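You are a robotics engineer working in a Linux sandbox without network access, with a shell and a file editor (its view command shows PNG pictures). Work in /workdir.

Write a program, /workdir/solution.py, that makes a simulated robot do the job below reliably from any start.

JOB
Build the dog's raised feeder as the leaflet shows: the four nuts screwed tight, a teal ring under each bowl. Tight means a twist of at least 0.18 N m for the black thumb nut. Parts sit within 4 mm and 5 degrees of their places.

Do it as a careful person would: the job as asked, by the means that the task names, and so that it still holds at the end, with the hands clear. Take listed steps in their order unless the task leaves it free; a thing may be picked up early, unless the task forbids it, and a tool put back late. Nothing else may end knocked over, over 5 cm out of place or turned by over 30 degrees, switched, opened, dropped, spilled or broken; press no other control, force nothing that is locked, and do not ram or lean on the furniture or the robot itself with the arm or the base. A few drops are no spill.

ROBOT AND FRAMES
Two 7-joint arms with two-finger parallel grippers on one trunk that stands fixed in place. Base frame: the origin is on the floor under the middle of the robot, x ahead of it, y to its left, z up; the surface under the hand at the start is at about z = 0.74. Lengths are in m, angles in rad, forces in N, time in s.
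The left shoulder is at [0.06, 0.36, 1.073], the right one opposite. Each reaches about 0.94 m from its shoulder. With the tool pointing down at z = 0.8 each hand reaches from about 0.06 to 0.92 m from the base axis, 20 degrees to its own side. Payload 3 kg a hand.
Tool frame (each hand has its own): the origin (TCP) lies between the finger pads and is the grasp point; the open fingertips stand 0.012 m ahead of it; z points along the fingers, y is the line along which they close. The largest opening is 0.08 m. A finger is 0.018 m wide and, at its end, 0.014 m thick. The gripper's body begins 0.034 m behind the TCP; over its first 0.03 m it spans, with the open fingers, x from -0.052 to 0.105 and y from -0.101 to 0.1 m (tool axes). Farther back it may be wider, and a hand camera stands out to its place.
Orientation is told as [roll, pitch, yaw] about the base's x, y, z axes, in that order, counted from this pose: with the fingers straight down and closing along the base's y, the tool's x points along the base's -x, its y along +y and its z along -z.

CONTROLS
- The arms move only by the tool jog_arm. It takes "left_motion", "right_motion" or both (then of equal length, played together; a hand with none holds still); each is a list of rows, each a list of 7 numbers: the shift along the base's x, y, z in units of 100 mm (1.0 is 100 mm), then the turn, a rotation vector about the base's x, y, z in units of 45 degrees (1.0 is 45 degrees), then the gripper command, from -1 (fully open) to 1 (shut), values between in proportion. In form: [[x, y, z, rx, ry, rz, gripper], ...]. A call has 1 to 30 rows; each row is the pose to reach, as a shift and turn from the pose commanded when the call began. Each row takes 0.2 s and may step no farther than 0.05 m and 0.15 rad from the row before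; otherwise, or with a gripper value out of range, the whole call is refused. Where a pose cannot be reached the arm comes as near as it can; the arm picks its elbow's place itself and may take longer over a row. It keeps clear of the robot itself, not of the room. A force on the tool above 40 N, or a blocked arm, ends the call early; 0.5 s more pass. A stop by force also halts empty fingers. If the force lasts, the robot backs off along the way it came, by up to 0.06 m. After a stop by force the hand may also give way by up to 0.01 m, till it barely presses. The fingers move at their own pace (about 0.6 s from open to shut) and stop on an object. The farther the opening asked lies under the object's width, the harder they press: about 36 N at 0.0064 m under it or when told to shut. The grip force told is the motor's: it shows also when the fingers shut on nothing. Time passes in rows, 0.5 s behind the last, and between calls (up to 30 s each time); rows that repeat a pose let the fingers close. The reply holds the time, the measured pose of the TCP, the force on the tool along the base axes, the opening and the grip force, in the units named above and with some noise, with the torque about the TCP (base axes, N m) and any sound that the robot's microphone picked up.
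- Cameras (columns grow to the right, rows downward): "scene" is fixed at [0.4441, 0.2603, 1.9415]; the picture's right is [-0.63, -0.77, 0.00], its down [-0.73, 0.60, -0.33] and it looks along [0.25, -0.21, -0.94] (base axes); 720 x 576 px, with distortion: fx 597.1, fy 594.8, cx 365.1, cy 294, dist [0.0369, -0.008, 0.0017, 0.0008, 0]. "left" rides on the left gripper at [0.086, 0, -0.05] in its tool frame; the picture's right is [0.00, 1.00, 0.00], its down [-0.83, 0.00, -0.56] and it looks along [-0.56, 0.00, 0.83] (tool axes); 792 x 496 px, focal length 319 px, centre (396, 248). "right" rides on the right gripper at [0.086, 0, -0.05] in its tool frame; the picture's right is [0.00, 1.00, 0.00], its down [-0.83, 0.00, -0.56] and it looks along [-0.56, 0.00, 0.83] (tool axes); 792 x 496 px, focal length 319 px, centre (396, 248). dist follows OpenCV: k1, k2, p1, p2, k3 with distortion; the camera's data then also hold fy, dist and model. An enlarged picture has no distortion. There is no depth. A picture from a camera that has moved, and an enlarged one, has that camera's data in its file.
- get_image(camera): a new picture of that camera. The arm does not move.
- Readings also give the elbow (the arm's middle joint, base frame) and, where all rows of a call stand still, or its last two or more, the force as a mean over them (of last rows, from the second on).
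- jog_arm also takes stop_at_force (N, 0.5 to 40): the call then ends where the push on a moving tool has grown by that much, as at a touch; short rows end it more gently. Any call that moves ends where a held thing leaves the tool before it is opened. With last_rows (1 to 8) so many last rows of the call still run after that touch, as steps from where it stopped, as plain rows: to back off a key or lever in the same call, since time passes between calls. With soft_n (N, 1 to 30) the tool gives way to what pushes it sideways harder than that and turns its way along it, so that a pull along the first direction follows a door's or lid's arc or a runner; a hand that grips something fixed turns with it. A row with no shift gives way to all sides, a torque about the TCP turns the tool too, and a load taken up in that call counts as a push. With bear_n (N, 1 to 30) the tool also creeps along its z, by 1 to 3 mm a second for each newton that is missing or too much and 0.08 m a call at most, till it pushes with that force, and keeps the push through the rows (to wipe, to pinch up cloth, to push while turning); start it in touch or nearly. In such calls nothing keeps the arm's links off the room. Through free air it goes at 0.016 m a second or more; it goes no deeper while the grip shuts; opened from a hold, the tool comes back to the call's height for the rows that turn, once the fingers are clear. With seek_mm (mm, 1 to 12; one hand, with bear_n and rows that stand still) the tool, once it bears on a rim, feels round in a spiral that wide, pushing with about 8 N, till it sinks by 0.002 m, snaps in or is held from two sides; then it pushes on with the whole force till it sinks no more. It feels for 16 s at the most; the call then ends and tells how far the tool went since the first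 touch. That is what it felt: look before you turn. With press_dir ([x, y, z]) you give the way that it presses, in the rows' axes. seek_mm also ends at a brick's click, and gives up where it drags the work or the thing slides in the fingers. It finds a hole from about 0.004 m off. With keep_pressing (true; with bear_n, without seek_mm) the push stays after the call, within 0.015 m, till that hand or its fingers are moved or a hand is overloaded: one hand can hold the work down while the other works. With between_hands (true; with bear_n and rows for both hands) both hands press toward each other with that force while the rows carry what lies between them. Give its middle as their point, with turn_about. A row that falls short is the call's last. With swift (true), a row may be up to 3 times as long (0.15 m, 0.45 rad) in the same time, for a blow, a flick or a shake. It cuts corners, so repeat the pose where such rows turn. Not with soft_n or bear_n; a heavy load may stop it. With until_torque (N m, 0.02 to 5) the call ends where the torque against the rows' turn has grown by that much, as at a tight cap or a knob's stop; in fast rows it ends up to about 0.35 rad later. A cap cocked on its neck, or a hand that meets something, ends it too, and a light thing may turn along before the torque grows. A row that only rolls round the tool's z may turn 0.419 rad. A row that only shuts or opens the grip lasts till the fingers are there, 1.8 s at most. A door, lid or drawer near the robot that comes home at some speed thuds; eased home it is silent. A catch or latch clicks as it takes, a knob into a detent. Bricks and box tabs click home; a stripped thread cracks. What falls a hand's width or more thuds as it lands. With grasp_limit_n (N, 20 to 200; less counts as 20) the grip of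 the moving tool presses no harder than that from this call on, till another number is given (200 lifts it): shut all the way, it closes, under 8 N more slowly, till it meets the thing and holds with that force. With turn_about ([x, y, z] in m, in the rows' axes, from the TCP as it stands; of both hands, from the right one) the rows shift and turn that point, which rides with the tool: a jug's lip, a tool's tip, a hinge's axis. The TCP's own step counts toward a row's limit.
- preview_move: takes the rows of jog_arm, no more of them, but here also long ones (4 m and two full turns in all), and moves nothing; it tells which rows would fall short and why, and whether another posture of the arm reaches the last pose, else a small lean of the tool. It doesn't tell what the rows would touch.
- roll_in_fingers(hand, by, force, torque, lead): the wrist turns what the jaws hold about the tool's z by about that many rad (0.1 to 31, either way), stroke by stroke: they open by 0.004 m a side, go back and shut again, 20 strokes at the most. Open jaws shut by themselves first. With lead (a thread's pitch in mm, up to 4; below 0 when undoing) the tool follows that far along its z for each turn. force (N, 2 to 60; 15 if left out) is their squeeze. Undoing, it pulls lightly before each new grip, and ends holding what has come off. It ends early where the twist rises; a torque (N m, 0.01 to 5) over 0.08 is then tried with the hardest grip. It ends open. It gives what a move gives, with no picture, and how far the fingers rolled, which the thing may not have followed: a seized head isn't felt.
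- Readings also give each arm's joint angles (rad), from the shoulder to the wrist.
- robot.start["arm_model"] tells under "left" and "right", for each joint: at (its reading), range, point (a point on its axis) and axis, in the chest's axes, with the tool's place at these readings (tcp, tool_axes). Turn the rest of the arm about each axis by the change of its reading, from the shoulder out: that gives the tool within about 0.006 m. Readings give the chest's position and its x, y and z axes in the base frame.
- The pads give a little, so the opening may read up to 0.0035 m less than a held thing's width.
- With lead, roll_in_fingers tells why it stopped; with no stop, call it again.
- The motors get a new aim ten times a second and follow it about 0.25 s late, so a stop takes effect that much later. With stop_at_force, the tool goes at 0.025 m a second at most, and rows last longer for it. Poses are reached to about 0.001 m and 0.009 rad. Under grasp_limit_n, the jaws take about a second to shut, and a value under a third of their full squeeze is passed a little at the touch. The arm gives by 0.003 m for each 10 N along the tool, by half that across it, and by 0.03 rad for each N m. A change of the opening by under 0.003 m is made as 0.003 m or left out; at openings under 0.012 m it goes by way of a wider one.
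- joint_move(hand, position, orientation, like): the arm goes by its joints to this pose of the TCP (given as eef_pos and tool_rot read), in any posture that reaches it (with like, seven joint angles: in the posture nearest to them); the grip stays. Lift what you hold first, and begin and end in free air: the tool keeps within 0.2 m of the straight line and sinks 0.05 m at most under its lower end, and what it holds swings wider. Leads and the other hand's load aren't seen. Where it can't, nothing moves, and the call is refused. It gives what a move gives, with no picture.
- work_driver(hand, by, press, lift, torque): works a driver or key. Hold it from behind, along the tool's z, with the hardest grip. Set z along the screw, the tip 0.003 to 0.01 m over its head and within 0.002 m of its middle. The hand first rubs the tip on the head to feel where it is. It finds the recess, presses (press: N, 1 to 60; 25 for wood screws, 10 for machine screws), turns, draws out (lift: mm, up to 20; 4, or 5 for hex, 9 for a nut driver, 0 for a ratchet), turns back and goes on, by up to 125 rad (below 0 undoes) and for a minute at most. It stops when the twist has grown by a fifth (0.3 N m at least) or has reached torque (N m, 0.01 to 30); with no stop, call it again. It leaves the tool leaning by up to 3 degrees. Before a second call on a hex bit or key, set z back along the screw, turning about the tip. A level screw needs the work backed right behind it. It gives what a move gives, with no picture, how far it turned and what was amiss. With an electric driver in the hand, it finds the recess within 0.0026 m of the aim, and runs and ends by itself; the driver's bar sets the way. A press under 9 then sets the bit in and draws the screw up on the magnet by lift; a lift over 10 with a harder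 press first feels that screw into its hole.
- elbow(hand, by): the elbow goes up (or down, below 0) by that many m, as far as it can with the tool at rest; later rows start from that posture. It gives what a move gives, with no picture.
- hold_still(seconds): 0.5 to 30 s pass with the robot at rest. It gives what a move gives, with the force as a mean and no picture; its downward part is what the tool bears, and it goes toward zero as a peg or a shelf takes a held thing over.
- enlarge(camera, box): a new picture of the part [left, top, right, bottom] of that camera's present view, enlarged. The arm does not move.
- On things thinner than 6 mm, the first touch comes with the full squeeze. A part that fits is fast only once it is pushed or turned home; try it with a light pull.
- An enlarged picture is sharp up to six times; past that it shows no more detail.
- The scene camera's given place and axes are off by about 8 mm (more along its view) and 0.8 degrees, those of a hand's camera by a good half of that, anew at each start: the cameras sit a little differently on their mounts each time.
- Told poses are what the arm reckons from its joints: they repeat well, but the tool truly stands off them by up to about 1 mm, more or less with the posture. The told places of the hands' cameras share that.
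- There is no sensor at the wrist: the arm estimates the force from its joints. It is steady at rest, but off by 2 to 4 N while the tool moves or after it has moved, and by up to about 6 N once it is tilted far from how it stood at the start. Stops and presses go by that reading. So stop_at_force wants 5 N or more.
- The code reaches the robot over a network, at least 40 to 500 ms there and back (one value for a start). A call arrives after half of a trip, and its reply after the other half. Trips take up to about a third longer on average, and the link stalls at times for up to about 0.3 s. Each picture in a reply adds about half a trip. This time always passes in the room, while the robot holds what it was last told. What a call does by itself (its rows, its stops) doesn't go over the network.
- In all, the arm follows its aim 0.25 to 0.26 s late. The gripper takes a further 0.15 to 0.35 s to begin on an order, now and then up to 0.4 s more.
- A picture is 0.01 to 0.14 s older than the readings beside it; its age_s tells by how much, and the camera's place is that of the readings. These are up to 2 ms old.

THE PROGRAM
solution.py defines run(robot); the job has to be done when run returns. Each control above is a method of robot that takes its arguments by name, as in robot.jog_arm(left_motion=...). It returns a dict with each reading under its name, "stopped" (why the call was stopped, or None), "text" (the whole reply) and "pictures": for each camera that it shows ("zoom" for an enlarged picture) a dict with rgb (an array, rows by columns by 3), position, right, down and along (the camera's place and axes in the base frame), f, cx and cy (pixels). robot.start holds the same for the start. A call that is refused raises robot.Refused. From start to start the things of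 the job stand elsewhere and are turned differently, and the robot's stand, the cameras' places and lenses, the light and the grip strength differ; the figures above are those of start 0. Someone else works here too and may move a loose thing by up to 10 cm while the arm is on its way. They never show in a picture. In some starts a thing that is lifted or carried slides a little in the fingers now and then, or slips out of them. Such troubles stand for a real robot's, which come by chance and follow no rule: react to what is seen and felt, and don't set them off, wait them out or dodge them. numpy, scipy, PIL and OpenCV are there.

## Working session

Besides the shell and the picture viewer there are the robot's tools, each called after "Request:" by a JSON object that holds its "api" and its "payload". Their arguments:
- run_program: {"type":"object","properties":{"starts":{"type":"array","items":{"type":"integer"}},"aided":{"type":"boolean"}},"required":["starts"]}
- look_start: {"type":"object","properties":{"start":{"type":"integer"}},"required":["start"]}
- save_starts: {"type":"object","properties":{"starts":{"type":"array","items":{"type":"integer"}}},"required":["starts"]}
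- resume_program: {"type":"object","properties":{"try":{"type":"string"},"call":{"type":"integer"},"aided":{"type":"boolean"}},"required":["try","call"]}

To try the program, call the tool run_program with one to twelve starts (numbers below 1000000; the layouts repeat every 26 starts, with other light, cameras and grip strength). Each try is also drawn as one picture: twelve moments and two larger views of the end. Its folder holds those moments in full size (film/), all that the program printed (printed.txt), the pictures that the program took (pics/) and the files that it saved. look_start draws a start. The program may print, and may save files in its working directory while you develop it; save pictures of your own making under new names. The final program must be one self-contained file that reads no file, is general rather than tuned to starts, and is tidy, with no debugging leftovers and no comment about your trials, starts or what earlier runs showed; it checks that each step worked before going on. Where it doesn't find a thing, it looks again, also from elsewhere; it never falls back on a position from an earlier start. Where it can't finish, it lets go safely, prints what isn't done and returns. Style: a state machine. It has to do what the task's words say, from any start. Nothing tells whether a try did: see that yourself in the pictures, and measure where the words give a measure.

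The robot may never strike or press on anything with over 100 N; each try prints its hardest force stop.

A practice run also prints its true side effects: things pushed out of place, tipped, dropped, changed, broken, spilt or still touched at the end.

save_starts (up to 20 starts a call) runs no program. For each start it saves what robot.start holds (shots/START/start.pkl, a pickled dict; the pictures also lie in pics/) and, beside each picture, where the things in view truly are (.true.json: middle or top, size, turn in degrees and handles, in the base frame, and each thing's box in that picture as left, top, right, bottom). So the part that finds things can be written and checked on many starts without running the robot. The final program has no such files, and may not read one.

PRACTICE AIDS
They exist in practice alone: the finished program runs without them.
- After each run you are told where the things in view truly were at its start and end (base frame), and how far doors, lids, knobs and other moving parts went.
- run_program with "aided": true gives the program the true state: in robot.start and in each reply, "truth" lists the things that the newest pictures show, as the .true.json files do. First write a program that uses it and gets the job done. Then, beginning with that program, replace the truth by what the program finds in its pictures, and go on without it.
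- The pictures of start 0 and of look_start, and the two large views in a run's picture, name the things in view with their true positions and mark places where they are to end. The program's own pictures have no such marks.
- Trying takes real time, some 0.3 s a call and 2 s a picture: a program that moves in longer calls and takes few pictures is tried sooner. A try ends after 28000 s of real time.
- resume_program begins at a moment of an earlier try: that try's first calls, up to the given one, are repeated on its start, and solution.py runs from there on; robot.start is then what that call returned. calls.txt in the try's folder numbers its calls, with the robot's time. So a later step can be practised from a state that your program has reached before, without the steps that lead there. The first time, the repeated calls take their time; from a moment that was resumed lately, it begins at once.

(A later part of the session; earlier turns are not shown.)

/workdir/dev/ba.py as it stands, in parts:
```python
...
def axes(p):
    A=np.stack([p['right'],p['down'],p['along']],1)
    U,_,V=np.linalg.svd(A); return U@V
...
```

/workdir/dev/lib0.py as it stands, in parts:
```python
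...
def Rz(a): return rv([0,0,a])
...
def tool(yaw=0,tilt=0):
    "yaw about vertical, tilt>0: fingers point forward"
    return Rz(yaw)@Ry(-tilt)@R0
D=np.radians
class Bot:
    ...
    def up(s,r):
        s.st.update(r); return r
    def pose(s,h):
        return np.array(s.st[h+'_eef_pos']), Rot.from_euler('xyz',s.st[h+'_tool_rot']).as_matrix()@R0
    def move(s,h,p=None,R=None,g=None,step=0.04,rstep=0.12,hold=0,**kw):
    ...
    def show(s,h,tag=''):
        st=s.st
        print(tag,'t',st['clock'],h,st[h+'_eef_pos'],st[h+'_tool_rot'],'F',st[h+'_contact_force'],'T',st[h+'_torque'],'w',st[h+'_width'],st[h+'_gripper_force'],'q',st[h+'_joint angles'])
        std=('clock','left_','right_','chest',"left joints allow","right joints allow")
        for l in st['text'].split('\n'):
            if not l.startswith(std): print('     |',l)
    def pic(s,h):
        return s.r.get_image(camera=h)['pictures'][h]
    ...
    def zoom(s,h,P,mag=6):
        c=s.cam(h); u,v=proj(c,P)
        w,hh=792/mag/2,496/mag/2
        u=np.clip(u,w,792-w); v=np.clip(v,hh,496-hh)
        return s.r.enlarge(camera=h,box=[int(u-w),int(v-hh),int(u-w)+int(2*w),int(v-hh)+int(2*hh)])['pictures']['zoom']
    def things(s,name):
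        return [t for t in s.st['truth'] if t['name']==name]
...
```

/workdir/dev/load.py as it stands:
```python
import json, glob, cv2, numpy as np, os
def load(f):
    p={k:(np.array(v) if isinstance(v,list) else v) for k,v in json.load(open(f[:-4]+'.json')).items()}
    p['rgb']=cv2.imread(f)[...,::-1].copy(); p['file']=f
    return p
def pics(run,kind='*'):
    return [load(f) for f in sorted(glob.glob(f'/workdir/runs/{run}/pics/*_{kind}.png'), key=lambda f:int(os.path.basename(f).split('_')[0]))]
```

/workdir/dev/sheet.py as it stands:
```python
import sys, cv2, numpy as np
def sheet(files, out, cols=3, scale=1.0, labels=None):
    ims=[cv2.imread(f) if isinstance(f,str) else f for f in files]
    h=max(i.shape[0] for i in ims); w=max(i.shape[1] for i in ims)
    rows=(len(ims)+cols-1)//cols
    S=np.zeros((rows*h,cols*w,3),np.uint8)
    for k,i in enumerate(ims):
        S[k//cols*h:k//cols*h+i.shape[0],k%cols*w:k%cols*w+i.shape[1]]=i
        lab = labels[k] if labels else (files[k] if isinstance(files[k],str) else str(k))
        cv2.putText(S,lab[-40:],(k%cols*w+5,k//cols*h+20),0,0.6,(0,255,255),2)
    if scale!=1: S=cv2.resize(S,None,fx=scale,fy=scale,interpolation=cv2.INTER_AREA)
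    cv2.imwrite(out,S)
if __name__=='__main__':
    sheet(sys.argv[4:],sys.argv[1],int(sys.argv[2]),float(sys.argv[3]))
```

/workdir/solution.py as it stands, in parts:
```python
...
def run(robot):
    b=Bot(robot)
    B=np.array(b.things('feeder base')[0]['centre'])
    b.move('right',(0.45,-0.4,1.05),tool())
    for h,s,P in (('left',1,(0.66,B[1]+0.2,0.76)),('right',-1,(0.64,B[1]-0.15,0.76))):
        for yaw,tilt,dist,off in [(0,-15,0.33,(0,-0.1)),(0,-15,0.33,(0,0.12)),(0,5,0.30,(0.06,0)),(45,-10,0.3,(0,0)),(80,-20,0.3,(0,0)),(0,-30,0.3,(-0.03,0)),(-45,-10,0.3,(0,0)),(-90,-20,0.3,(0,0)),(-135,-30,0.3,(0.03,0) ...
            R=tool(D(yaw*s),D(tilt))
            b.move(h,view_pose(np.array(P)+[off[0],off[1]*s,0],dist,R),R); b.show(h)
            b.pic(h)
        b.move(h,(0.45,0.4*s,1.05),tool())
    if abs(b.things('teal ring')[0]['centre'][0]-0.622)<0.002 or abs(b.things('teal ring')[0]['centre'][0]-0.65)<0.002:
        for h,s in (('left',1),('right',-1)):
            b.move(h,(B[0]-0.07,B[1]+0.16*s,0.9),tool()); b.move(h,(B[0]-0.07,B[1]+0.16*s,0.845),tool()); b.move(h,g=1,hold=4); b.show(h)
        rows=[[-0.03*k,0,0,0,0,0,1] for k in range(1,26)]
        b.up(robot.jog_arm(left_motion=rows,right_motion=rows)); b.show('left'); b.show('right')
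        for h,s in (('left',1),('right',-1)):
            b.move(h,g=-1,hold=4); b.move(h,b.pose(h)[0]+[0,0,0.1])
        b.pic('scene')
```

```bash
cd /workdir/dev; cat > geo.py <<'E'
from ba import *
def corr(p,x):
    A=axes(p); B=A@Rot.from_rotvec(x[3:6]).as_matrix()
    return dict(p,position=p['position']+A@x[:3],right=B[:,0],down=B[:,1],along=B[:,2],cx=p['cx']-0.5,cy=p['cy']-0.5)
def proj(c,P):
    d=np.asarray(P,float)-c['position']; z=d@c['along']
    return np.stack([c['cx']+c['f']*(d@c['right'])/z,c['cy']+c['f']*(d@c['down'])/z],-1)
def samp(c,img,P):
    uv=proj(c,P).astype(np.float32); return cv2.remap(img,uv[...,0],uv[...,1],cv2.INTER_LINEAR)
def circ(c,cen,r,rng=0.003,ang=None):
    img=c['rgb'].astype(np.float32)
    cen=np.array(cen,float)
    for it in range(3):
        a=np.linspace(0,2*np.pi,72,endpoint=False) if ang is None else ang
        t=np.linspace(-rng,rng,61); e=np.c_[np.cos(a),np.sin(a),0*a]
        v=samp(c,img,cen+e[:,None]*(r+t)[None,:,None]); v=cv2.GaussianBlur(v,(9,1),2)
        g=np.linalg.norm(np.gradient(v,axis=1),axis=2); k=g.argmax(1); pts=(cen+e*(r+t[k])[:,None])[:,:2]
        s=least_squares(lambda x:np.linalg.norm(pts-x[:2],axis=1)-x[2],[*cen[:2],r],loss='cauchy',f_scale=2e-4,x_scale=1e-3).x
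        cen[:2]=s[:2]; r=s[2]
    return np.round(s*1e3,2)
if __name__=='__main__':
    x=np.r_[np.array([-2.33,-0.54,-6.42])/1e3,np.radians([0.087,-0.09,0.02])]
    P=[corr(p,x) for p in pics('005_start11','left')[1:]]
    c=P[1]
    for sx in(-1,1):
        for sy in (-1,1): print('hole',circ(c,(0.763+sx*0.16,0.483+sy*0.07,0.772),0.005))
        print('big',circ(c,(0.763+sx*0.078,0.483,0.772),0.063,0.004))
    print('leg',circ(c,(0.799,0.345,0.818),0.014),circ(c,(0.799,0.345,0.818),0.005,0.002))
    print('nut',circ(c,(0.586,0.252,0.76),0.013),circ(c,(0.586,0.252,0.76),0.004,0.002))
    x=np.r_[np.array([4.06,0.22,2.53])/1e3,np.radians([-0.163,-0.167,-0.041])]
    Q=[corr(p,x) for p in pics('005_start11','right')[1:]]
    c=Q[1]
    print('ring',circ(c,(0.667,-0.197,0.763),0.07),circ(c,(0.667,-0.197,0.763),0.059))
    print('bowl',circ(c,(0.843,-0.18,0.797),0.068),circ(c,(0.843,-0.18,0.797),0.057))
    # base top plane height: compare two rectified views
    for z in np.arange(0.754,0.7625,0.001):
        X,Y=np.meshgrid(np.arange(0.70,0.83,0.0005),np.arange(0.0,0.2,0.0005),indexing='ij')
        W=np.stack([X,Y,X*0+z],-1); im=[]
        for c in (P[0],P[9],P[10]):
            g=samp(c,c['rgb'].astype(np.float32).mean(2),W); g=cv2.GaussianBlur(g,(0,0),1)-cv2.GaussianBlur(g,(0,0),8); im.append(g/g.std())
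        print(round(z,3),(im[0]*im[1]).mean().round(3),(im[0]*im[2]).mean().round(3))
E
python3 geo.py; python3 - <<'E'
import cv2,numpy as np,json
P='/workdir/runs/004_start0/pics/'
a=cv2.imread(P+'029_zoom.png')[180:380,240:480]; a=cv2.resize(np.clip(255*(a/90.)**0.6,0,255).astype(np.uint8),None,fx=3,fy=3,interpolation=cv2.INTER_CUBIC)
b=cv2.imread(P+'030_zoom.png')[140:340,280:430]; b=cv2.resize(b,None,fx=3,fy=3,interpolation=cv2.INTER_CUBIC)
cv2.imwrite('s1.png',np.hstack([a,b]))
for n in('029','030','022','024'):print(open(P+n+'_zoom.json').read())
E
```

```text
hole [602.77 412.43   4.57]
hole [602.6  552.2    4.62]
big [684.35 482.39  63.5 ]
hole [921.61 412.73   4.48]
hole [921.36 552.4    4.53]
big [839.75 482.35  63.44]
leg [797.58 344.68  13.88] [798.31 344.82   4.37]
nut [585.33 251.43  13.15] [585.38 251.19   3.92]
ring [ 665.44 -199.59   69.43] [ 665.91 -199.3    58.65]
bowl [ 838.87 -182.05   67.32] [ 839.94 -182.25   55.55]
0.754 -0.161 -0.115
0.755 -0.175 -0.151
0.756 -0.156 -0.169
0.757 -0.066 -0.123
0.758 0.098 0.032
0.759 0.286 0.261
0.76 0.416 0.421
0.761 0.422 0.386
0.762 0.312 0.207
{"position": [0.3817, 0.1993, 0.8424], "right": [-0.003, 1.0, -0.0033], "down": [0.2705, 0.0039, 0.9627], "along": [0.9627, 0.002, -0.2705], "f": 1274.7, "cx": 180.0, "cy": 492.0, "age_s": 0.096}
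{"position": [0.3818, 0.1993, 0.8425], "right": [-0.0033, 1.0, -0.0034], "down": [0.2705, 0.0041, 0.9627], "along": [0.9627, 0.0022, -0.2705], "f": 1912.1, "cx": 114.0, "cy": -340.0, "age_s": 0.123}
{"position": [0.4019, -0.3305, 0.803], "right": [0.0025, 1.0, 0.0104], "down": [0.2732, -0.0107, 0.9619], "along": [0.9619, 0.0005, -0.2732], "f": 637.4, "cx": 164.0, "cy": 222.0, "age_s": 0.11}
{"position": [0.4019, -0.3305, 0.8032], "right": [0.0025, 1.0, 0.0104], "down": [0.2734, -0.0107, 0.9618], "along": [0.9619, 0.0005, -0.2734], "f": 1274.7, "cx": 4.0, "cy": -40.0, "age_s": 0.11}
```

View /workdir/dev/s1.png

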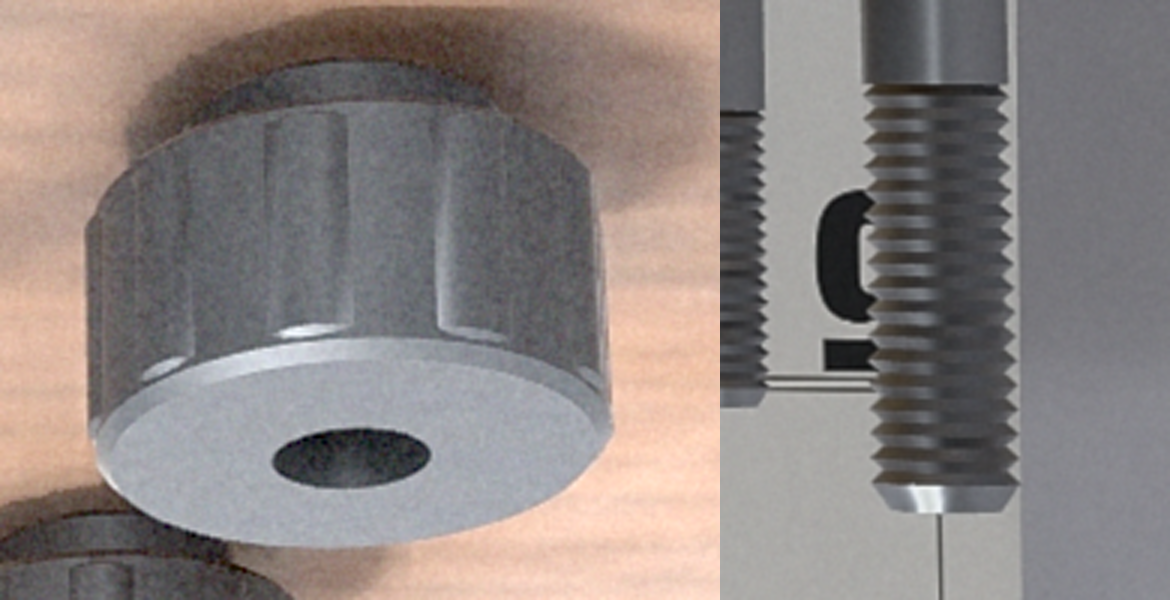

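```bash
cd /workdir; python3 - <<'E'
import pickle,numpy as np
from scipy.spatial.transform import Rotation as Rot
for s in range(0,26,3):
    st=pickle.load(open(f'/workdir/shots/{s}/start.pkl','rb'))
    for h in('left','right'):
        p=st['pictures'][h]; R=Rot.from_euler('xyz',st[h+'_tool_rot']).as_matrix()@np.diag([-1,1,-1])
        print(s,h,p['f'],p['cx'],p['cy'],p.get('dist'),p['rgb'].shape,np.round(R.T@(p['position']-st[h+'_eef_pos']),4),np.round(R.T@p['along'],4),st[h+'_width'],st[h+'_tool_rot'])
E
cat > dev/e3.py <<'E'
def near(b,name,p):
    return min(b.things(name),key=lambda t:np.linalg.norm(np.array(t['centre'])-p))
def tt(b,name,p):
    b.up({'truth':b.r.get_image(camera='left')['truth']})
    t=near(b,name,p); print('   ',name,t['centre'],'yaw',t['yaw'],'tilt',t['tilt']); return np.array(t['centre'])
def fingers(b,h):
    for w in (0.08,0.05,0.02):
        if w<0.08: b.move(h,g=1-w/0.04,hold=5)
        b.show(h,'fing')
        for s in (-1,1):
            p,R=b.pose(h); b.zoom(h,p+R@[0.004,s*(w/2+0.012),-0.008],4)
    b.move(h,g=-1,hold=4)
def run(robot):
    b=Bot(robot)
    B=np.array(b.things('feeder base')[0]['centre'])
    b.move('left',(0.62,B[1]+0.05,1.0),tool()); fingers(b,'left')
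    b.move('right',(0.62,-0.3,1.0),tool()); fingers(b,'right')
    b.move('right',(0.45,-0.4,1.05),tool())
    if len([t for t in b.things('white leg') if t['centre'][0]>0.94]): return
    h='left'
    rods=[B*[1,1,0]+[sx*0.07,sy*0.16,0] for sx,sy in((-1,1),(1,1),(-1,-1),(1,-1))]
    def grab(L,R,off=0):
        G=L+[off,0,0.02]
        b.move(h,G*[1,1,0]+[0,0,0.97],R); b.move(h,G+[0,0,0.05],R); b.move(h,G,R,step=0.015); b.show(h,'at')
        b.move(h,g=1,hold=4); b.show(h,'grip'); tt(b,'white leg',L)
        b.move(h,G*[1,1,0]+[0,0,0.94],R); b.show(h,'up'); P=tt(b,'white leg',b.pose(h)[0]-[0,0,0.02]); b.zoom(h,P+[0,0,0.005],2)
        return P-b.pose(h)[0]
    def put(rod,R,rel,off):
        T=rod+[0,0,0.859+0.035+0.01]-rel+[off,0,0]
        b.move(h,T+[0,0,0.02],R); b.move(h,T,R); b.move(h,T,R); b.show(h,'over'); b.pic(h); b.zoom(h,rod+[0,0,0.865],4)
        r=b.move(h,T-[0,0,0.03],R,step=0.002,stop_at_force=6); b.show(h,'down')
        if r['stopped']:
            b.up(robot.jog_arm(left_motion=[[0,0,0,0,0,0,1]]*3,bear_n=8,seek_mm=5,press_dir=[0,0,-1])); b.show(h,'seek')
        b.move(h,b.pose(h)[0]*[1,1,0]+[0,0,0.795-rel[2]+0.003],step=0.005,stop_at_force=10); b.show(h,'down2')
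        b.move(h,g=-0.3,hold=3); tt(b,'white leg',rod+[0,0,0.8]);tt(b,'feeder base',B)
        b.move(h,b.pose(h)[0]*[1,1,0]+[0,0,0.97]); b.move(h,g=-1)
    R=tool(0,0); rel=grab(np.array([0.74,0.353,0.783]),R,0.003); put(rods[0],R,rel,0.0012)
    R=tool(0,D(12)); rel=grab(np.array([0.813,0.35,0.783]),R,0); put(rods[2],R,rel,0.003)
    b.move(h,(0.75,0.35,1.0),tool(-np.pi/2,0)); b.move(h,R=tool(-np.pi*0.999,0))
    R=tool(-np.pi,D(-30)); rel=grab(np.array([0.903,0.35,0.783]),R,0); put(rods[1],R,rel,0.0)
    R=tool(-np.pi,D(-45)); rel=grab(np.array([0.858,0.315,0.783]),R,0)
    Q=Rz(D(-25)); put(rods[3],Q@R,Q@rel,0.0)
    b.pic('scene')
E
cat dev/lib0.py dev/e3.py > solution.py
```

```text
0 left 318.7 396.0 248.0 None (496, 792, 3) [ 0.086  -0.0002 -0.0502] [-0.5632  0.0012  0.8264] 0.08 [-0.003, 0.0, 0.005]
0 right 318.7 396.0 248.0 None (496, 792, 3) [ 0.0856 -0.0009 -0.0503] [-0.5632  0.0018  0.8263] 0.08 [0.0, 0.0, 0.0]
3 left 318.7 396.0 248.0 None (496, 792, 3) [ 0.0862 -0.0003 -0.0508] [-5.617e-01  6.000e-04  8.273e-01] 0.08 [0.0, -0.002, 0.0]
3 right 318.7 396.0 248.0 None (496, 792, 3) [ 0.0869 -0.0004 -0.0503] [-5.621e-01  8.000e-04  8.270e-01] 0.08 [0.0, 0.0, 0.0]
6 left 318.7 396.0 248.0 None (496, 792, 3) [ 0.0868  0.0002 -0.0503] [-5.639e-01  4.000e-04  8.258e-01] 0.0799 [0.003, 0.002, -0.007]
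6 right 318.7 396.0 248.0 None (496, 792, 3) [ 0.0867  0.0014 -0.0504] [-5.630e-01  7.000e-04  8.265e-01] 0.0799 [0.0, 0.0, -0.002]
9 left 318.7 396.0 248.0 None (496, 792, 3) [ 0.0865  0.0004 -0.0506] [-0.5611  0.0017  0.8278] 0.0799 [0.0, 0.0, -0.002]
9 right 318.7 396.0 248.0 None (496, 792, 3) [ 0.0858  0.0013 -0.0502] [-0.5616  0.0009  0.8275] 0.0799 [0.0, 0.0, 0.0]
12 left 318.7 396.0 248.0 None (496, 792, 3) [ 0.0857  0.     -0.0504] [-5.619e-01  6.000e-04  8.272e-01] 0.08 [0.0, 0.0, -0.002]
12 right 318.7 396.0 248.0 None (496, 792, 3) [ 0.0853 -0.0001 -0.0501] [-5.623e-01 -1.000e-04  8.269e-01] 0.08 [0.0, 0.0, 0.0]
15 left 318.7 396.0 248.0 None (496, 792, 3) [ 0.0861 -0.0009 -0.0506] [-0.5613  0.0009  0.8276] 0.0801 [0.002, -0.002, -0.002]
15 right 318.7 396.0 248.0 None (496, 792, 3) [ 0.0869 -0.0011 -0.0501] [-0.5624  0.0009  0.8269] 0.0801 [0.0, 0.0, 0.0]
18 left 318.7 396.0 248.0 None (496, 792, 3) [ 0.0859  0.0007 -0.0505] [-5.608e-01 -1.000e-04  8.279e-01] 0.0801 [0.0, -0.002, 0.002]
18 right 318.7 396.0 248.0 None (496, 792, 3) [ 0.0854  0.001  -0.05  ] [-5.623e-01  6.000e-04  8.270e-01] 0.0801 [0.0, 0.002, 0.0]
21 left 318.7 396.0 248.0 None (496, 792, 3) [ 0.0862 -0.0005 -0.0505] [-0.5613 -0.001   0.8275] 0.08 [-0.002, -0.002, 0.002]
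21 right 318.7 396.0 248.0 None (496, 792, 3) [ 0.0869 -0.0013 -0.0503] [-5.614e-01 -7.000e-04  8.275e-01] 0.08 [0.0, 0.002, 0.0]
24 left 318.7 396.0 248.0 None (496, 792, 3) [ 0.0862 -0.0007 -0.05  ] [-5.617e-01  6.000e-04  8.274e-01] 0.08 [0.0, 0.0, -0.002]
24 right 318.7 396.0 248.0 None (496, 792, 3) [ 0.0878 -0.0013 -0.0502] [-5.615e-01  3.000e-04  8.274e-01] 0.08 [0.0, 0.0, 0.0]
```

Request:
{"api": "run_program", "payload": {"starts": [1,11], "aided": true}}

```text
start 1: the program ran to its end; ended at 181 s after 106 calls; force stops 0; side effects: none; picture: runs/006_start1/film.png
truly, at the start (base frame, m): feeder base middle [0.765, 0.085, 0.8], turned -90.0 degrees; feeder top middle [0.763, 0.483, 0.767], turned 0.0 degrees; white leg middle [0.903, 0.35, 0.783], turned 180.0 degrees; white leg middle [0.858, 0.315, 0.783], turned 180.0 degrees; white leg middle [0.813, 0.35, 0.783], turned 180.0 degrees; white leg middle [0.74, 0.353, 0.783], turned -178.0 degrees; teal ring middle [0.65, -0.215, 0.755], turned 96.0 degrees; small steel bowl middle [0.872, -0.199, 0.772], turned 95.0 degrees; teal ring middle [0.622, -0.456, 0.753], turned -44.0 degrees; small steel bowl middle [0.821, -0.355, 0.772], turned 96.0 degrees; black thumb nut middle [0.622, 0.249, 0.75], turned -106.0 degrees; black thumb nut middle [0.556, 0.09, 0.75], turned -70.0 degrees; black thumb nut middle [0.608, 0.177, 0.75], turned -161.0 degrees; black thumb nut middle [0.593, 0.347, 0.758], turned 40.0 degrees; grey bowl board middle [0.736, -0.285, 0.744], turned -84.0 degrees; grey parts board middle [0.763, 0.435, 0.751], turned 0.0 degrees
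truly, at the end (base frame, m): feeder base middle [0.766, 0.085, 0.8], turned -90.0 degrees; feeder top middle [0.763, 0.483, 0.767], turned 0.0 degrees; white leg middle [0.838, 0.244, 0.796], turned -180.0 degrees; white leg middle [0.835, -0.075, 0.796], turned 156.0 degrees; white leg middle [0.766, 0.363, 0.761], turned -108.0 degrees; white leg middle [0.697, 0.245, 0.796], turned 179.0 degrees; teal ring middle [0.65, -0.215, 0.755], turned 96.0 degrees; small steel bowl middle [0.872, -0.199, 0.772], turned 95.0 degrees; teal ring middle [0.622, -0.456, 0.753], turned -44.0 degrees; small steel bowl middle [0.821, -0.355, 0.772], turned 96.0 degrees; black thumb nut middle [0.622, 0.249, 0.75], turned -106.0 degrees; black thumb nut middle [0.556, 0.09, 0.75], turned -70.0 degrees; black thumb nut middle [0.608, 0.177, 0.75], turned -161.0 degrees; black thumb nut middle [0.593, 0.347, 0.758], turned 40.0 degrees; grey bowl board middle [0.736, -0.285, 0.744], turned -84.0 degrees; raised feeder leaflet middle [1.102, 0.044, 0.873], turned -92.0 degrees
ne, as far along as the tool got
down t 129.9 left [0.8352, 0.2449, 0.9143] [0.002, 0.519, -3.138] F [-2.3, -1.3, 0.7] T [0.2, -0.2, 0.37] w 0.0266 29.6 q [-0.126, 0.756, 0.305, 1.571, -0.658, 0.382, -2.534]
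     | stopped in row 8 (left hand): the force on the tool changed by as much as was asked; the commanded pose now lies on the row's line, as far along as the tool got
seek t 140.6 left [0.8363, 0.2452, 0.8343] [0.0, 0.536, -3.14] F [-2.6, 0.3, -0.2] T [0.1, -0.27, 0.27] w 0.0266 29.7 q [-0.054, 0.901, 0.199, 1.518, -0.742, 0.255, -2.435]
     | the left tool went since the first touch: [0.0002, -0.0003, -0.0579]
down2 t 142.3 left [0.8363, 0.2453, 0.817] [0.0, 0.536, -3.138] F [0.5, -0.1, 1.0] T [0.03, -0.1, 0.32] w 0.0266 29.8 q [-0.042, 0.935, 0.18, 1.499, -0.752, 0.234, -2.417]
    white leg [0.837, 0.244, 0.796] yaw -180.0 tilt 0
    feeder base [0.766, 0.085, 0.8] yaw -90.0 tilt 0
at t 153.7 left [0.8567, 0.3129, 0.8291] [0.086, 0.799, -3.096] F [-9.3, 5.7, 36.7] T [-1.94, 0.24, -0.18] w 0.0787 0.0 q [0.038, 0.997, -0.127, 1.464, -0.89, -0.194, -2.175]
grip t 156.3 left [0.8554, 0.3124, 0.8264] [0.098, 0.799, -3.098] F [-13.8, 3.3, 33.1] T [-2.06, 0.3, -0.34] w 0.026 29.8 q [0.024, 1.002, -0.113, 1.464, -0.897, -0.202, -2.18]
    white leg [0.858, 0.311, 0.783] yaw 179.0 tilt 0
up t 158.5 left [0.8598, 0.3181, 0.9156] [-0.098, 0.761, 3.105] F [-3.1, -4.0, -0.3] T [0.39, -0.36, 0.5] w 0.026 30.1 q [0.037, 0.782, -0.066, 1.571, -0.826, 0.042, -2.32]
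    white leg [0.862, 0.322, 0.873] yaw -177.0 tilt 8
over t 165.2 left [0.832, -0.0777, 0.9466] [-0.007, 0.785, 2.7] F [-2.3, -1.3, -0.1] T [0.26, -0.23, 0.39] w 0.026 30.4 q [0.295, 1.056, 0.321, 1.075, -0.77, 0.309, -2.585]
down t 170.7 left [0.831, -0.0773, 0.9162] [-0.002, 0.784, 2.704] F [-0.3, 1.1, 0.1] T [0.34, -0.25, 0.53] w 0.026 30.2 q [0.309, 1.105, 0.297, 1.056, -0.784, 0.276, -2.562]
stopped stopped in row 8 (left hand): the force on the tool changed by as much as was asked; the commanded pose now lies on the row's line, as far along as the tool got
down2 t 173.2 left [0.8323, -0.0761, 0.8921] [0.0, 0.78, 2.705] F [-0.3, 1.4, -1.9] T [0.36, -0.27, 0.41] w 0.026 29.6 q [0.316, 1.154, 0.283, 1.025, -0.789, 0.257, -2.555]
     | stopped in row 8 (left hand): the force on the tool changed by as much as was asked; the commanded pose now lies on the row's line, as far along as the tool got
    white leg [0.835, -0.075, 0.796] yaw 156.0 tilt 0
    feeder base [0.766, 0.085, 0.8] yaw -90.0 tilt 0

start 11: the program ran to its end; ended at 21 s after 21 calls; force stops 0; side effects: none; picture: runs/006_start11/film.png
truly, at the start (base frame, m): feeder base middle [0.765, 0.085, 0.8], turned -90.0 degrees; feeder top middle [0.763, 0.483, 0.767], turned 0.0 degrees; white leg middle [0.903, 0.35, 0.783], turned -180.0 degrees; white leg middle [0.858, 0.315, 0.783], turned -180.0 degrees; white leg middle [0.948, 0.188, 0.775], turned -61.0 degrees; white leg middle [0.799, 0.345, 0.783], turned 173.0 degrees; teal ring middle [0.667, -0.197, 0.755], turned 90.0 degrees; small steel bowl middle [0.843, -0.18, 0.772], turned 88.0 degrees; teal ring middle [0.634, -0.413, 0.754], turned -64.0 degrees; small steel bowl middle [0.857, -0.408, 0.772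], turned 154.0 degrees; black thumb nut middle [0.552, 0.3, 0.753], turned 93.0 degrees; black thumb nut middle [0.615, 0.202, 0.75], turned -92.0 degrees; black thumb nut middle [0.586, 0.252, 0.75], turned -91.0 degrees; black thumb nut middle [0.62, 0.071, 0.75], turned -5.0 degrees; grey bowl board middle [0.745, -0.275, 0.744], turned -90.0 degrees; grey parts board middle [0.763, 0.435, 0.751], turned 0.0 degrees
truly, at the end (base frame, m): feeder base middle [0.765, 0.085, 0.8], turned -90.0 degrees; feeder top middle [0.763, 0.483, 0.767], turned 0.0 degrees; white leg middle [0.903, 0.35, 0.783], turned -180.0 degrees; white leg middle [0.858, 0.315, 0.783], turned -180.0 degrees; white leg middle [0.948, 0.188, 0.775], turned -61.0 degrees; white leg middle [0.799, 0.345, 0.783], turned 173.0 degrees; teal ring middle [0.667, -0.197, 0.755], turned 90.0 degrees; small steel bowl middle [0.843, -0.18, 0.772], turned 88.0 degrees; teal ring middle [0.634, -0.413, 0.754], turned -64.0 degrees; small steel bowl middle [0.857, -0.408, 0.772], turned 154.0 degrees; black thumb nut middle [0.552, 0.3, 0.753], turned 93.0 degrees; black thumb nut middle [0.615, 0.202, 0.75], turned -92.0 degrees; black thumb nut middle [0.586, 0.252, 0.75], turned -91.0 degrees; black thumb nut middle [0.62, 0.071, 0.75], turned -5.0 degrees; grey parts board middle [0.763, 0.435, 0.751], turned 0.0 degrees; grey bowl board middle [0.745, -0.275, 0.744], turned -90.0 degrees
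fing t 1.4 left [0.6194, 0.1342, 1.0004] [0.003, 0.001, -0.002] F [-1.0, -0.1, 1.2] T [0.08, -0.11, 0.1] w 0.08 0.0 q [0.202, 0.243, 0.192, 1.944, -0.058, 0.962, 0.422]
fing t 3.9 left [0.6198, 0.1348, 0.9998] [0.0, 0.001, -0.002] F [-0.8, 0.2, 0.8] T [-0.09, -0.11, 0.1] w 0.0501 0.0 q [0.201, 0.241, 0.192, 1.948, -0.056, 0.96, 0.419]
fing t 6.5 left [0.6198, 0.1348, 0.9998] [0.0, 0.001, -0.002] F [-0.6, 0.2, 0.9] T [-0.09, -0.09, 0.11] w 0.02 0.0 q [0.201, 0.241, 0.192, 1.948, -0.056, 0.96, 0.419]
fing t 10.6 right [0.6203, -0.3, 0.9997] [0.002, 0.004, 0.002] F [-1.7, 1.4, 0.8] T [-0.19, -0.21, -0.01] w 0.08 0.1 q [0.084, 0.127, 0.023, 2.101, -0.002, 0.918, 0.105]
fing t 13.1 right [0.6201, -0.3001, 1.0002] [0.0, 0.0, 0.0] F [-1.2, 0.8, -0.2] T [-0.12, -0.14, -0.01] w 0.0501 0.0 q [0.086, 0.124, 0.023, 2.103, -0.003, 0.915, 0.108]
fing t 15.6 right [0.6201, -0.3001, 1.0002] [0.0, 0.0, 0.0] F [-1.1, 0.9, -0.2] T [-0.12, -0.14, 0.0] w 0.02 0.0 q [0.086, 0.124, 0.023, 2.103, -0.003, 0.915, 0.108]
```

```bash
cd /workdir; sed -n '7,52p' runs/006_start1/printed.txt | sed 's/ T \[[^]]*\]//' | cut -c1-170; ls runs/006_start1/pics/*.png | xargs -n1 basename | tr '\n' ' '
```

```text
at t 35.0 left [0.7422, 0.3529, 0.8029] [0.0, 0.0, 0.0] F [-0.1, 1.2, -0.4] w 0.0798 0.1 q [-0.026, 0.766, 0.042, 1.655, -0.044, 0.721, 0.037]
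grip t 37.7 left [0.742, 0.3531, 0.803] [0.0, 0.0, 0.0] F [-0.1, 1.2, -0.4] w 0.0268 29.8 q [-0.026, 0.766, 0.042, 1.655, -0.044, 0.721, 0.037]
    white leg [0.74, 0.352, 0.783] yaw 179.0 tilt 0
up t 40.8 left [0.7442, 0.3531, 0.9389] [0.0, 0.0, 0.0] F [-0.4, 1.0, -3.4] w 0.0268 29.5 q [-0.031, 0.548, 0.049, 1.637, -0.031, 0.956, 0.03]
    white leg [0.742, 0.352, 0.919] yaw 179.0 tilt 0
over t 46.1 left [0.6985, 0.246, 0.924] [0.0, 0.0, 0.0] F [-0.4, 0.6, -1.4] w 0.0268 29.5 q [0.099, 0.466, 0.086, 1.815, -0.051, 0.862, 0.209]
stopped stopped in row 8 (left hand): the force on the tool changed by as much as was asked; the commanded pose now lies on the row's line, as far along as the tool got
down t 49.8 left [0.6987, 0.246, 0.9125] [0.0, 0.0, 0.0] F [-0.7, -0.7, -1.8] w 0.0268 30.2 q [0.099, 0.483, 0.084, 1.819, -0.052, 0.841, 0.211]
     | stopped in row 8 (left hand): the force on the tool changed by as much as was asked; the commanded pose now lies on the row's line, as far along as the tool got
seek t 61.8 left [0.6998, 0.2463, 0.8334] [0.0, 0.004, 0.0] F [-0.8, 0.6, -0.7] w 0.0266 30.0 q [0.108, 0.627, 0.073, 1.815, -0.065, 0.705, 0.216]
     | the left tool went since the first touch: [0.001, 0.0007, -0.0584]
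stopped stopped in row 4 (left hand): the force on the tool changed by as much as was asked; the commanded pose now lies on the row's line, as far along as the tool got
down2 t 63.6 left [0.7002, 0.2461, 0.8255] [0.0, -0.002, 0.002] F [0.1, 0.7, 0.3] w 0.0266 29.8 q [0.11, 0.642, 0.072, 1.815, -0.066, 0.686, 0.218]
     | stopped in row 4 (left hand): the force on the tool changed by as much as was asked; the commanded pose now lies on the row's line, as far along as the tool got
    white leg [0.697, 0.245, 0.796] yaw 179.0 tilt 0
    feeder base [0.766, 0.085, 0.8] yaw -90.0 tilt 0
at t 75.1 left [0.8127, 0.3493, 0.8018] [0.0, -0.208, 0.0] F [-0.4, 0.4, -0.7] w 0.0796 0.1 q [-0.01, 0.897, 0.03, 1.478, -0.045, 0.557, 0.042]
grip t 77.5 left [0.8128, 0.3494, 0.8017] [0.0, -0.208, 0.0] F [-0.3, 0.3, -0.6] w 0.0266 30.2 q [-0.01, 0.897, 0.03, 1.478, -0.045, 0.559, 0.042]
    white leg [0.813, 0.348, 0.783] yaw 180.0 tilt 0
stopped stopped in row 4 (left hand): the held thing left the tool; the commanded pose is now the measured one
up t 79.7 left [0.8126, 0.3497, 0.9405] [0.0, -0.209, 0.0] F [-1.4, 1.0, -2.1] w 0.0 23.0 q [-0.017, 0.663, 0.038, 1.503, -0.035, 0.768, 0.033]
     | stopped in row 4 (left hand): the held thing left the tool; the commanded pose is now the measured one
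    white leg [0.858, 0.315, 0.783] yaw 180.0 tilt 0
over t 86.5 left [0.6529, -0.0404, 1.0616] [-0.001, -0.208, 0.0] F [0.2, 1.1, -0.6] w 0.0 23.4 q [0.513, 0.438, 0.129, 1.536, -0.206, 1.009, 0.723]
down t 92.6 left [0.6518, -0.0396, 1.0323] [-0.001, -0.208, 0.0] F [-1.5, 0.0, -0.5] w 0.0 23.7 q [0.513, 0.456, 0.124, 1.585, -0.216, 0.942, 0.735]
down2 t 96.7 left [0.6515, -0.0392, 0.9552] [-0.001, -0.208, 0.0] F [0.2, 0.2, -0.1] w 0.0 23.3 q [0.52, 0.541, 0.108, 1.656, -0.244, 0.789, 0.768]
    white leg [0.697, 0.245, 0.796] yaw 179.0 tilt 0
    feeder base [0.766, 0.085, 0.8] yaw -90.0 tilt 0
at t 116.0 left [0.9034, 0.3499, 0.803] [0.003, 0.52, 3.14] F [-1.2, -0.5, 0.0] w 0.0794 0.0 q [-0.211, 1.176, 0.316, 1.124, -0.574, 0.386, -2.824]
grip t 118.6 left [0.9033, 0.3502, 0.8028] [0.003, 0.52, 3.14] F [-1.7, -0.9, -0.4] w 0.0266 30.0 q [-0.211, 1.178, 0.316, 1.124, -0.574, 0.386, -2.824]
    white leg [0.903, 0.349, 0.783] yaw 180.0 tilt 0
up t 120.8 left [0.9026, 0.3501, 0.9392] [0.003, 0.524, 3.141] F [0.2, -1.5, -0.6] w 0.0266 29.2 q [-0.274, 0.925, 0.403, 1.244, -0.534, 0.532, -2.852]
    white leg [0.902, 0.35, 0.92] yaw -180.0 tilt 0
over t 126.1 left [0.8352, 0.2455, 0.9233] [0.002, 0.519, -3.138] F [-0.7, -1.7, 0.3] w 0.0266 29.7 q [-0.133, 0.74, 0.316, 1.574, -0.648, 0.396, -2.545]
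stopped stopped in row 8 (left hand): the force on the tool changed by as much as was asked; the commanded pose now lies on the row's line, as far along as the tool got
down t 129.9 left [0.8352, 0.2449, 0.9143] [0.002, 0.519, -3.138] F [-2.3, -1.3, 0.7] w 0.0266 29.6 q [-0.126, 0.756, 0.305, 1.571, -0.658, 0.382, -2.534]
     | stopped in row 8 (left hand): the force on the tool changed by as much as was asked; the commanded pose now lies on the row's line, as far along as the tool got
seek t 140.6 left [0.8363, 0.2452, 0.8343] [0.0, 0.536, -3.14] F [-2.6, 0.3, -0.2] w 0.0266 29.7 q [-0.054, 0.901, 0.199, 1.518, -0.742, 0.255, -2.435]
     | the left tool went since the first touch: [0.0002, -0.0003, -0.0579]
down2 t 142.3 left [0.8363, 0.2453, 0.817] [0.0, 0.536, -3.138] F [0.5, -0.1, 1.0] w 0.0266 29.8 q [-0.042, 0.935, 0.18, 1.499, -0.752, 0.234, -2.417]
    white leg [0.837, 0.244, 0.796] yaw -180.0 tilt 0
    feeder base [0.766, 0.085, 0.8] yaw -90.0 tilt 0
at t 153.7 left [0.8567, 0.3129, 0.8291] [0.086, 0.799, -3.096] F [-9.3, 5.7, 36.7] w 0.0787 0.0 q [0.038, 0.997, -0.127, 1.464, -0.89, -0.194, -2.175]
grip t 156.3 left [0.8554, 0.3124, 0.8264] [0.098, 0.799, -3.098] F [-13.8, 3.3, 33.1] w 0.026 29.8 q [0.024, 1.002, -0.113, 1.464, -0.897, -0.202, -2.18]
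    white leg [0.858, 0.311, 0.783] yaw 179.0 tilt 0
up t 158.5 left [0.8598, 0.3181, 0.9156] [-0.098, 0.761, 3.105] F [-3.1, -4.0, -0.3] w 0.026 30.1 q [0.037, 0.782, -0.066, 1.571, -0.826, 0.042, -2.32]
000_left.png 000_right.png 000_scene.png 002_zoom.png 003_zoom.png 006_zoom.png 007_zoom.png 009_zoom.png 010_zoom.png 014_zoom.png 015_zoom.png 018_zoom.png 019_zoom.png 021_zoom.png 022_zoom.png 032_left.png 034_left.png 035_zoom.png 040_left.png 041_zoom.png 048_left.png 049_left.png 059_left.png 061_left.png 062_zoom.png 067_left.png 068_zoom.png 074_left.png 075_left.png 087_left.png 089_left.png 090_zoom.png 095_left.png 096_zoom.png 102_left.png 103_left.png 111_left.png 114_left.png 115_zoom.png 120_left.png 121_zoom.png 126_left.png 127_left.png 130_scene.png 
```

```bash
cd /workdir; P=runs/006_start1/pics; python3 dev/sheet.py dev/s1.png 3 0.7 $P/035_zoom.png $P/040_left.png $P/041_zoom.png $P/090_zoom.png $P/095_left.png $P/096_zoom.png; python3 - <<'E'
import cv2,numpy as np
P='/workdir/runs/006_start1/pics/'
a=[cv2.imread(P+n+'_zoom.png') for n in('002','003')]
a=np.hstack(a); a=np.clip(255*(a/200.)**0.6,0,255).astype(np.uint8)
cv2.imwrite('/workdir/dev/s2.png',a)
E
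```

```text
(no output)
```

View /workdir/dev/s1.png

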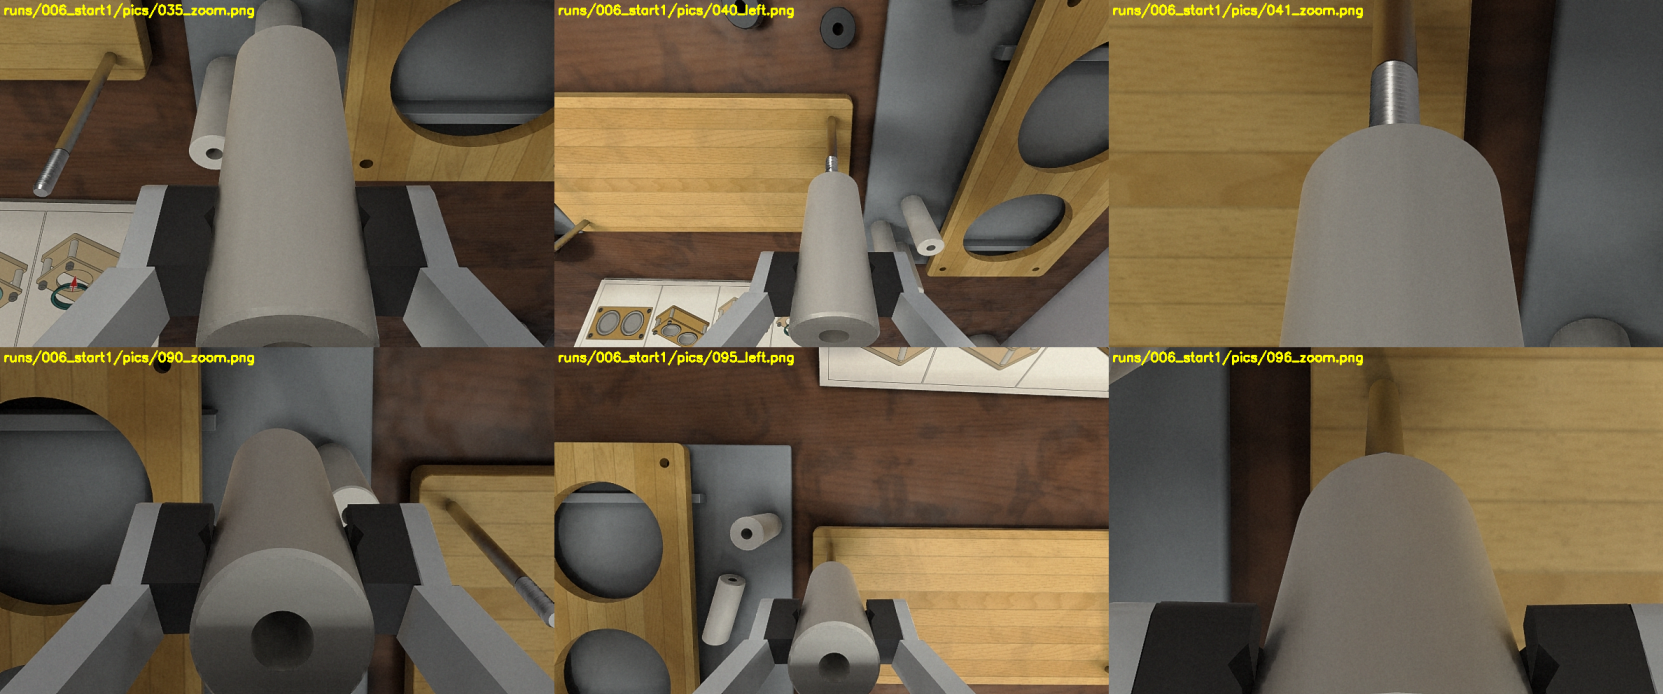

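View /workdir/dev/s2.png

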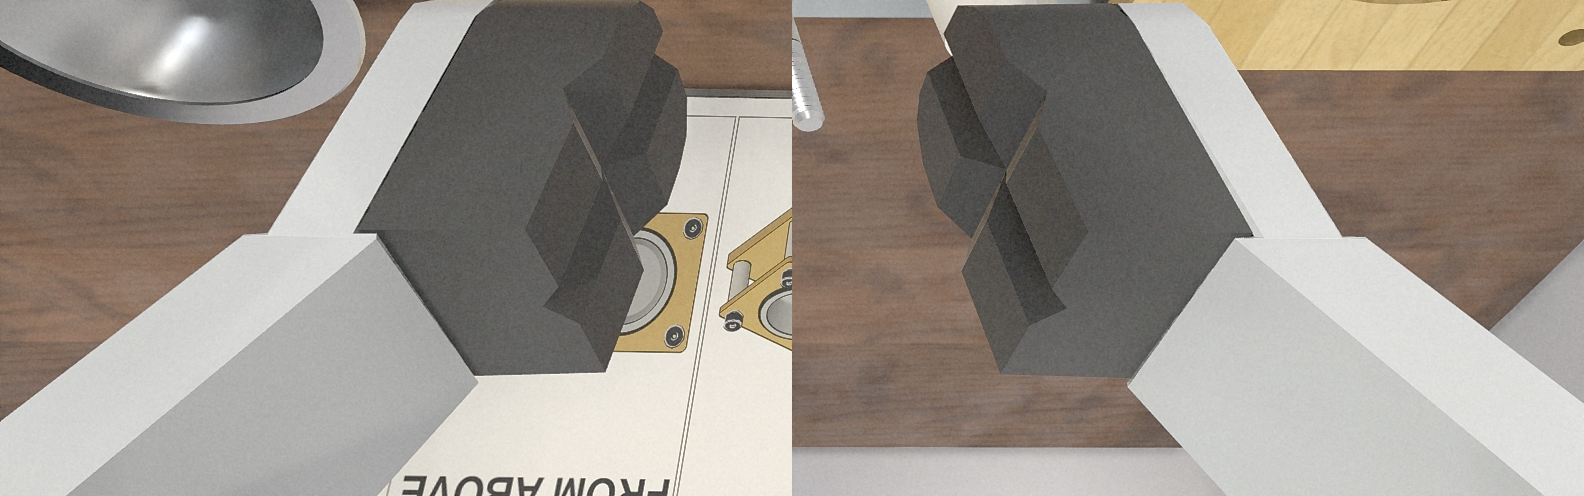

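```bash
cd /workdir; cat >> dev/lib0.py <<'E'
def near(b,name,p):
    return min(b.things(name),key=lambda t:np.linalg.norm(np.array(t['centre'])-p))
def tt(b,name,p):
    t=near(b,name,p); print('   ',name,t['centre'],'yaw',t['yaw'],'tilt',t['tilt']); return np.array(t['centre'])
E
sed -i "s/'T',st\[h+'_torque'\],'w'/'T',st[h+'_torque'][2],'w'/; s/,'q',st\[h+'_joint angles'\])/,*(('q',np.round(st[h+'_joint angles'],1)) if 'q' in tag else ()))/" dev/lib0.py
cat > dev/e4.py <<'E'
def run(robot):
    b=Bot(robot); h='left'
    print([k for k in robot.start])
    b.up(robot.hold_still(seconds=0.5))
    b.move(h,(0.7,0.2,1.02),tool(-np.pi*0.75,0)); b.move(h,(0.763,0.483,0.95),tool(-np.pi/2,0)); b.show(h,'q')
    P=np.array([0.763,0.483,0.767]); R=tool(-np.pi/2,0)
    b.move(h,P+[0,0,0.04],R); b.move(h,P+[0,0,0.001],R,step=0.01); b.show(h,'at'); b.pic(h)
    b.move(h,g=1,hold=4); b.show(h,'grip'); tt(b,'feeder top',P)
    b.move(h,P+[0,0,0.02],R,step=0.005); b.show(h,'up');  tt(b,'feeder top',P)
    b.move(h,P+[0,0,0.14],R,step=0.02); b.show(h,'up'); b.pic(h); tt(b,'feeder top',P)
    B=np.array([0.766,0.085,0.88]); R=tool(0,0)
    b.move(h,B+[0,0,0.025],R,step=0.02,rstep=0.08); b.show(h,'q over'); tt(b,'feeder top',P)
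    b.move(h,B-[0,0,0.008],R,step=0.01); b.move(h,B-[0,0,0.008],R); b.show(h,'over'); b.pic(h); tt(b,'feeder top',P); tt(b,'feeder base',P)
    b.zoom(h,(0.696,0.245,0.87),4); b.zoom(h,(0.696,-0.075,0.87),4); b.zoom(h,(0.836,0.245,0.87),4)
    r=b.move(h,B*[1,1,0]+[0,0,0.836],R,step=0.002,stop_at_force=7); b.show(h,'down'); tt(b,'feeder top',P)
    if b.pose(h)[0][2]>0.845:
        b.up(robot.jog_arm(left_motion=[[0,0,0,0,0,0,1]]*3,bear_n=10,seek_mm=4,press_dir=[0,0,-1])); b.show(h,'seek'); tt(b,'feeder top',P)
    b.pic(h); tt(b,'feeder base',P)
    b.pic('scene')
E
cat dev/lib0.py dev/e4.py > solution.py
```

```text
(no output)
```

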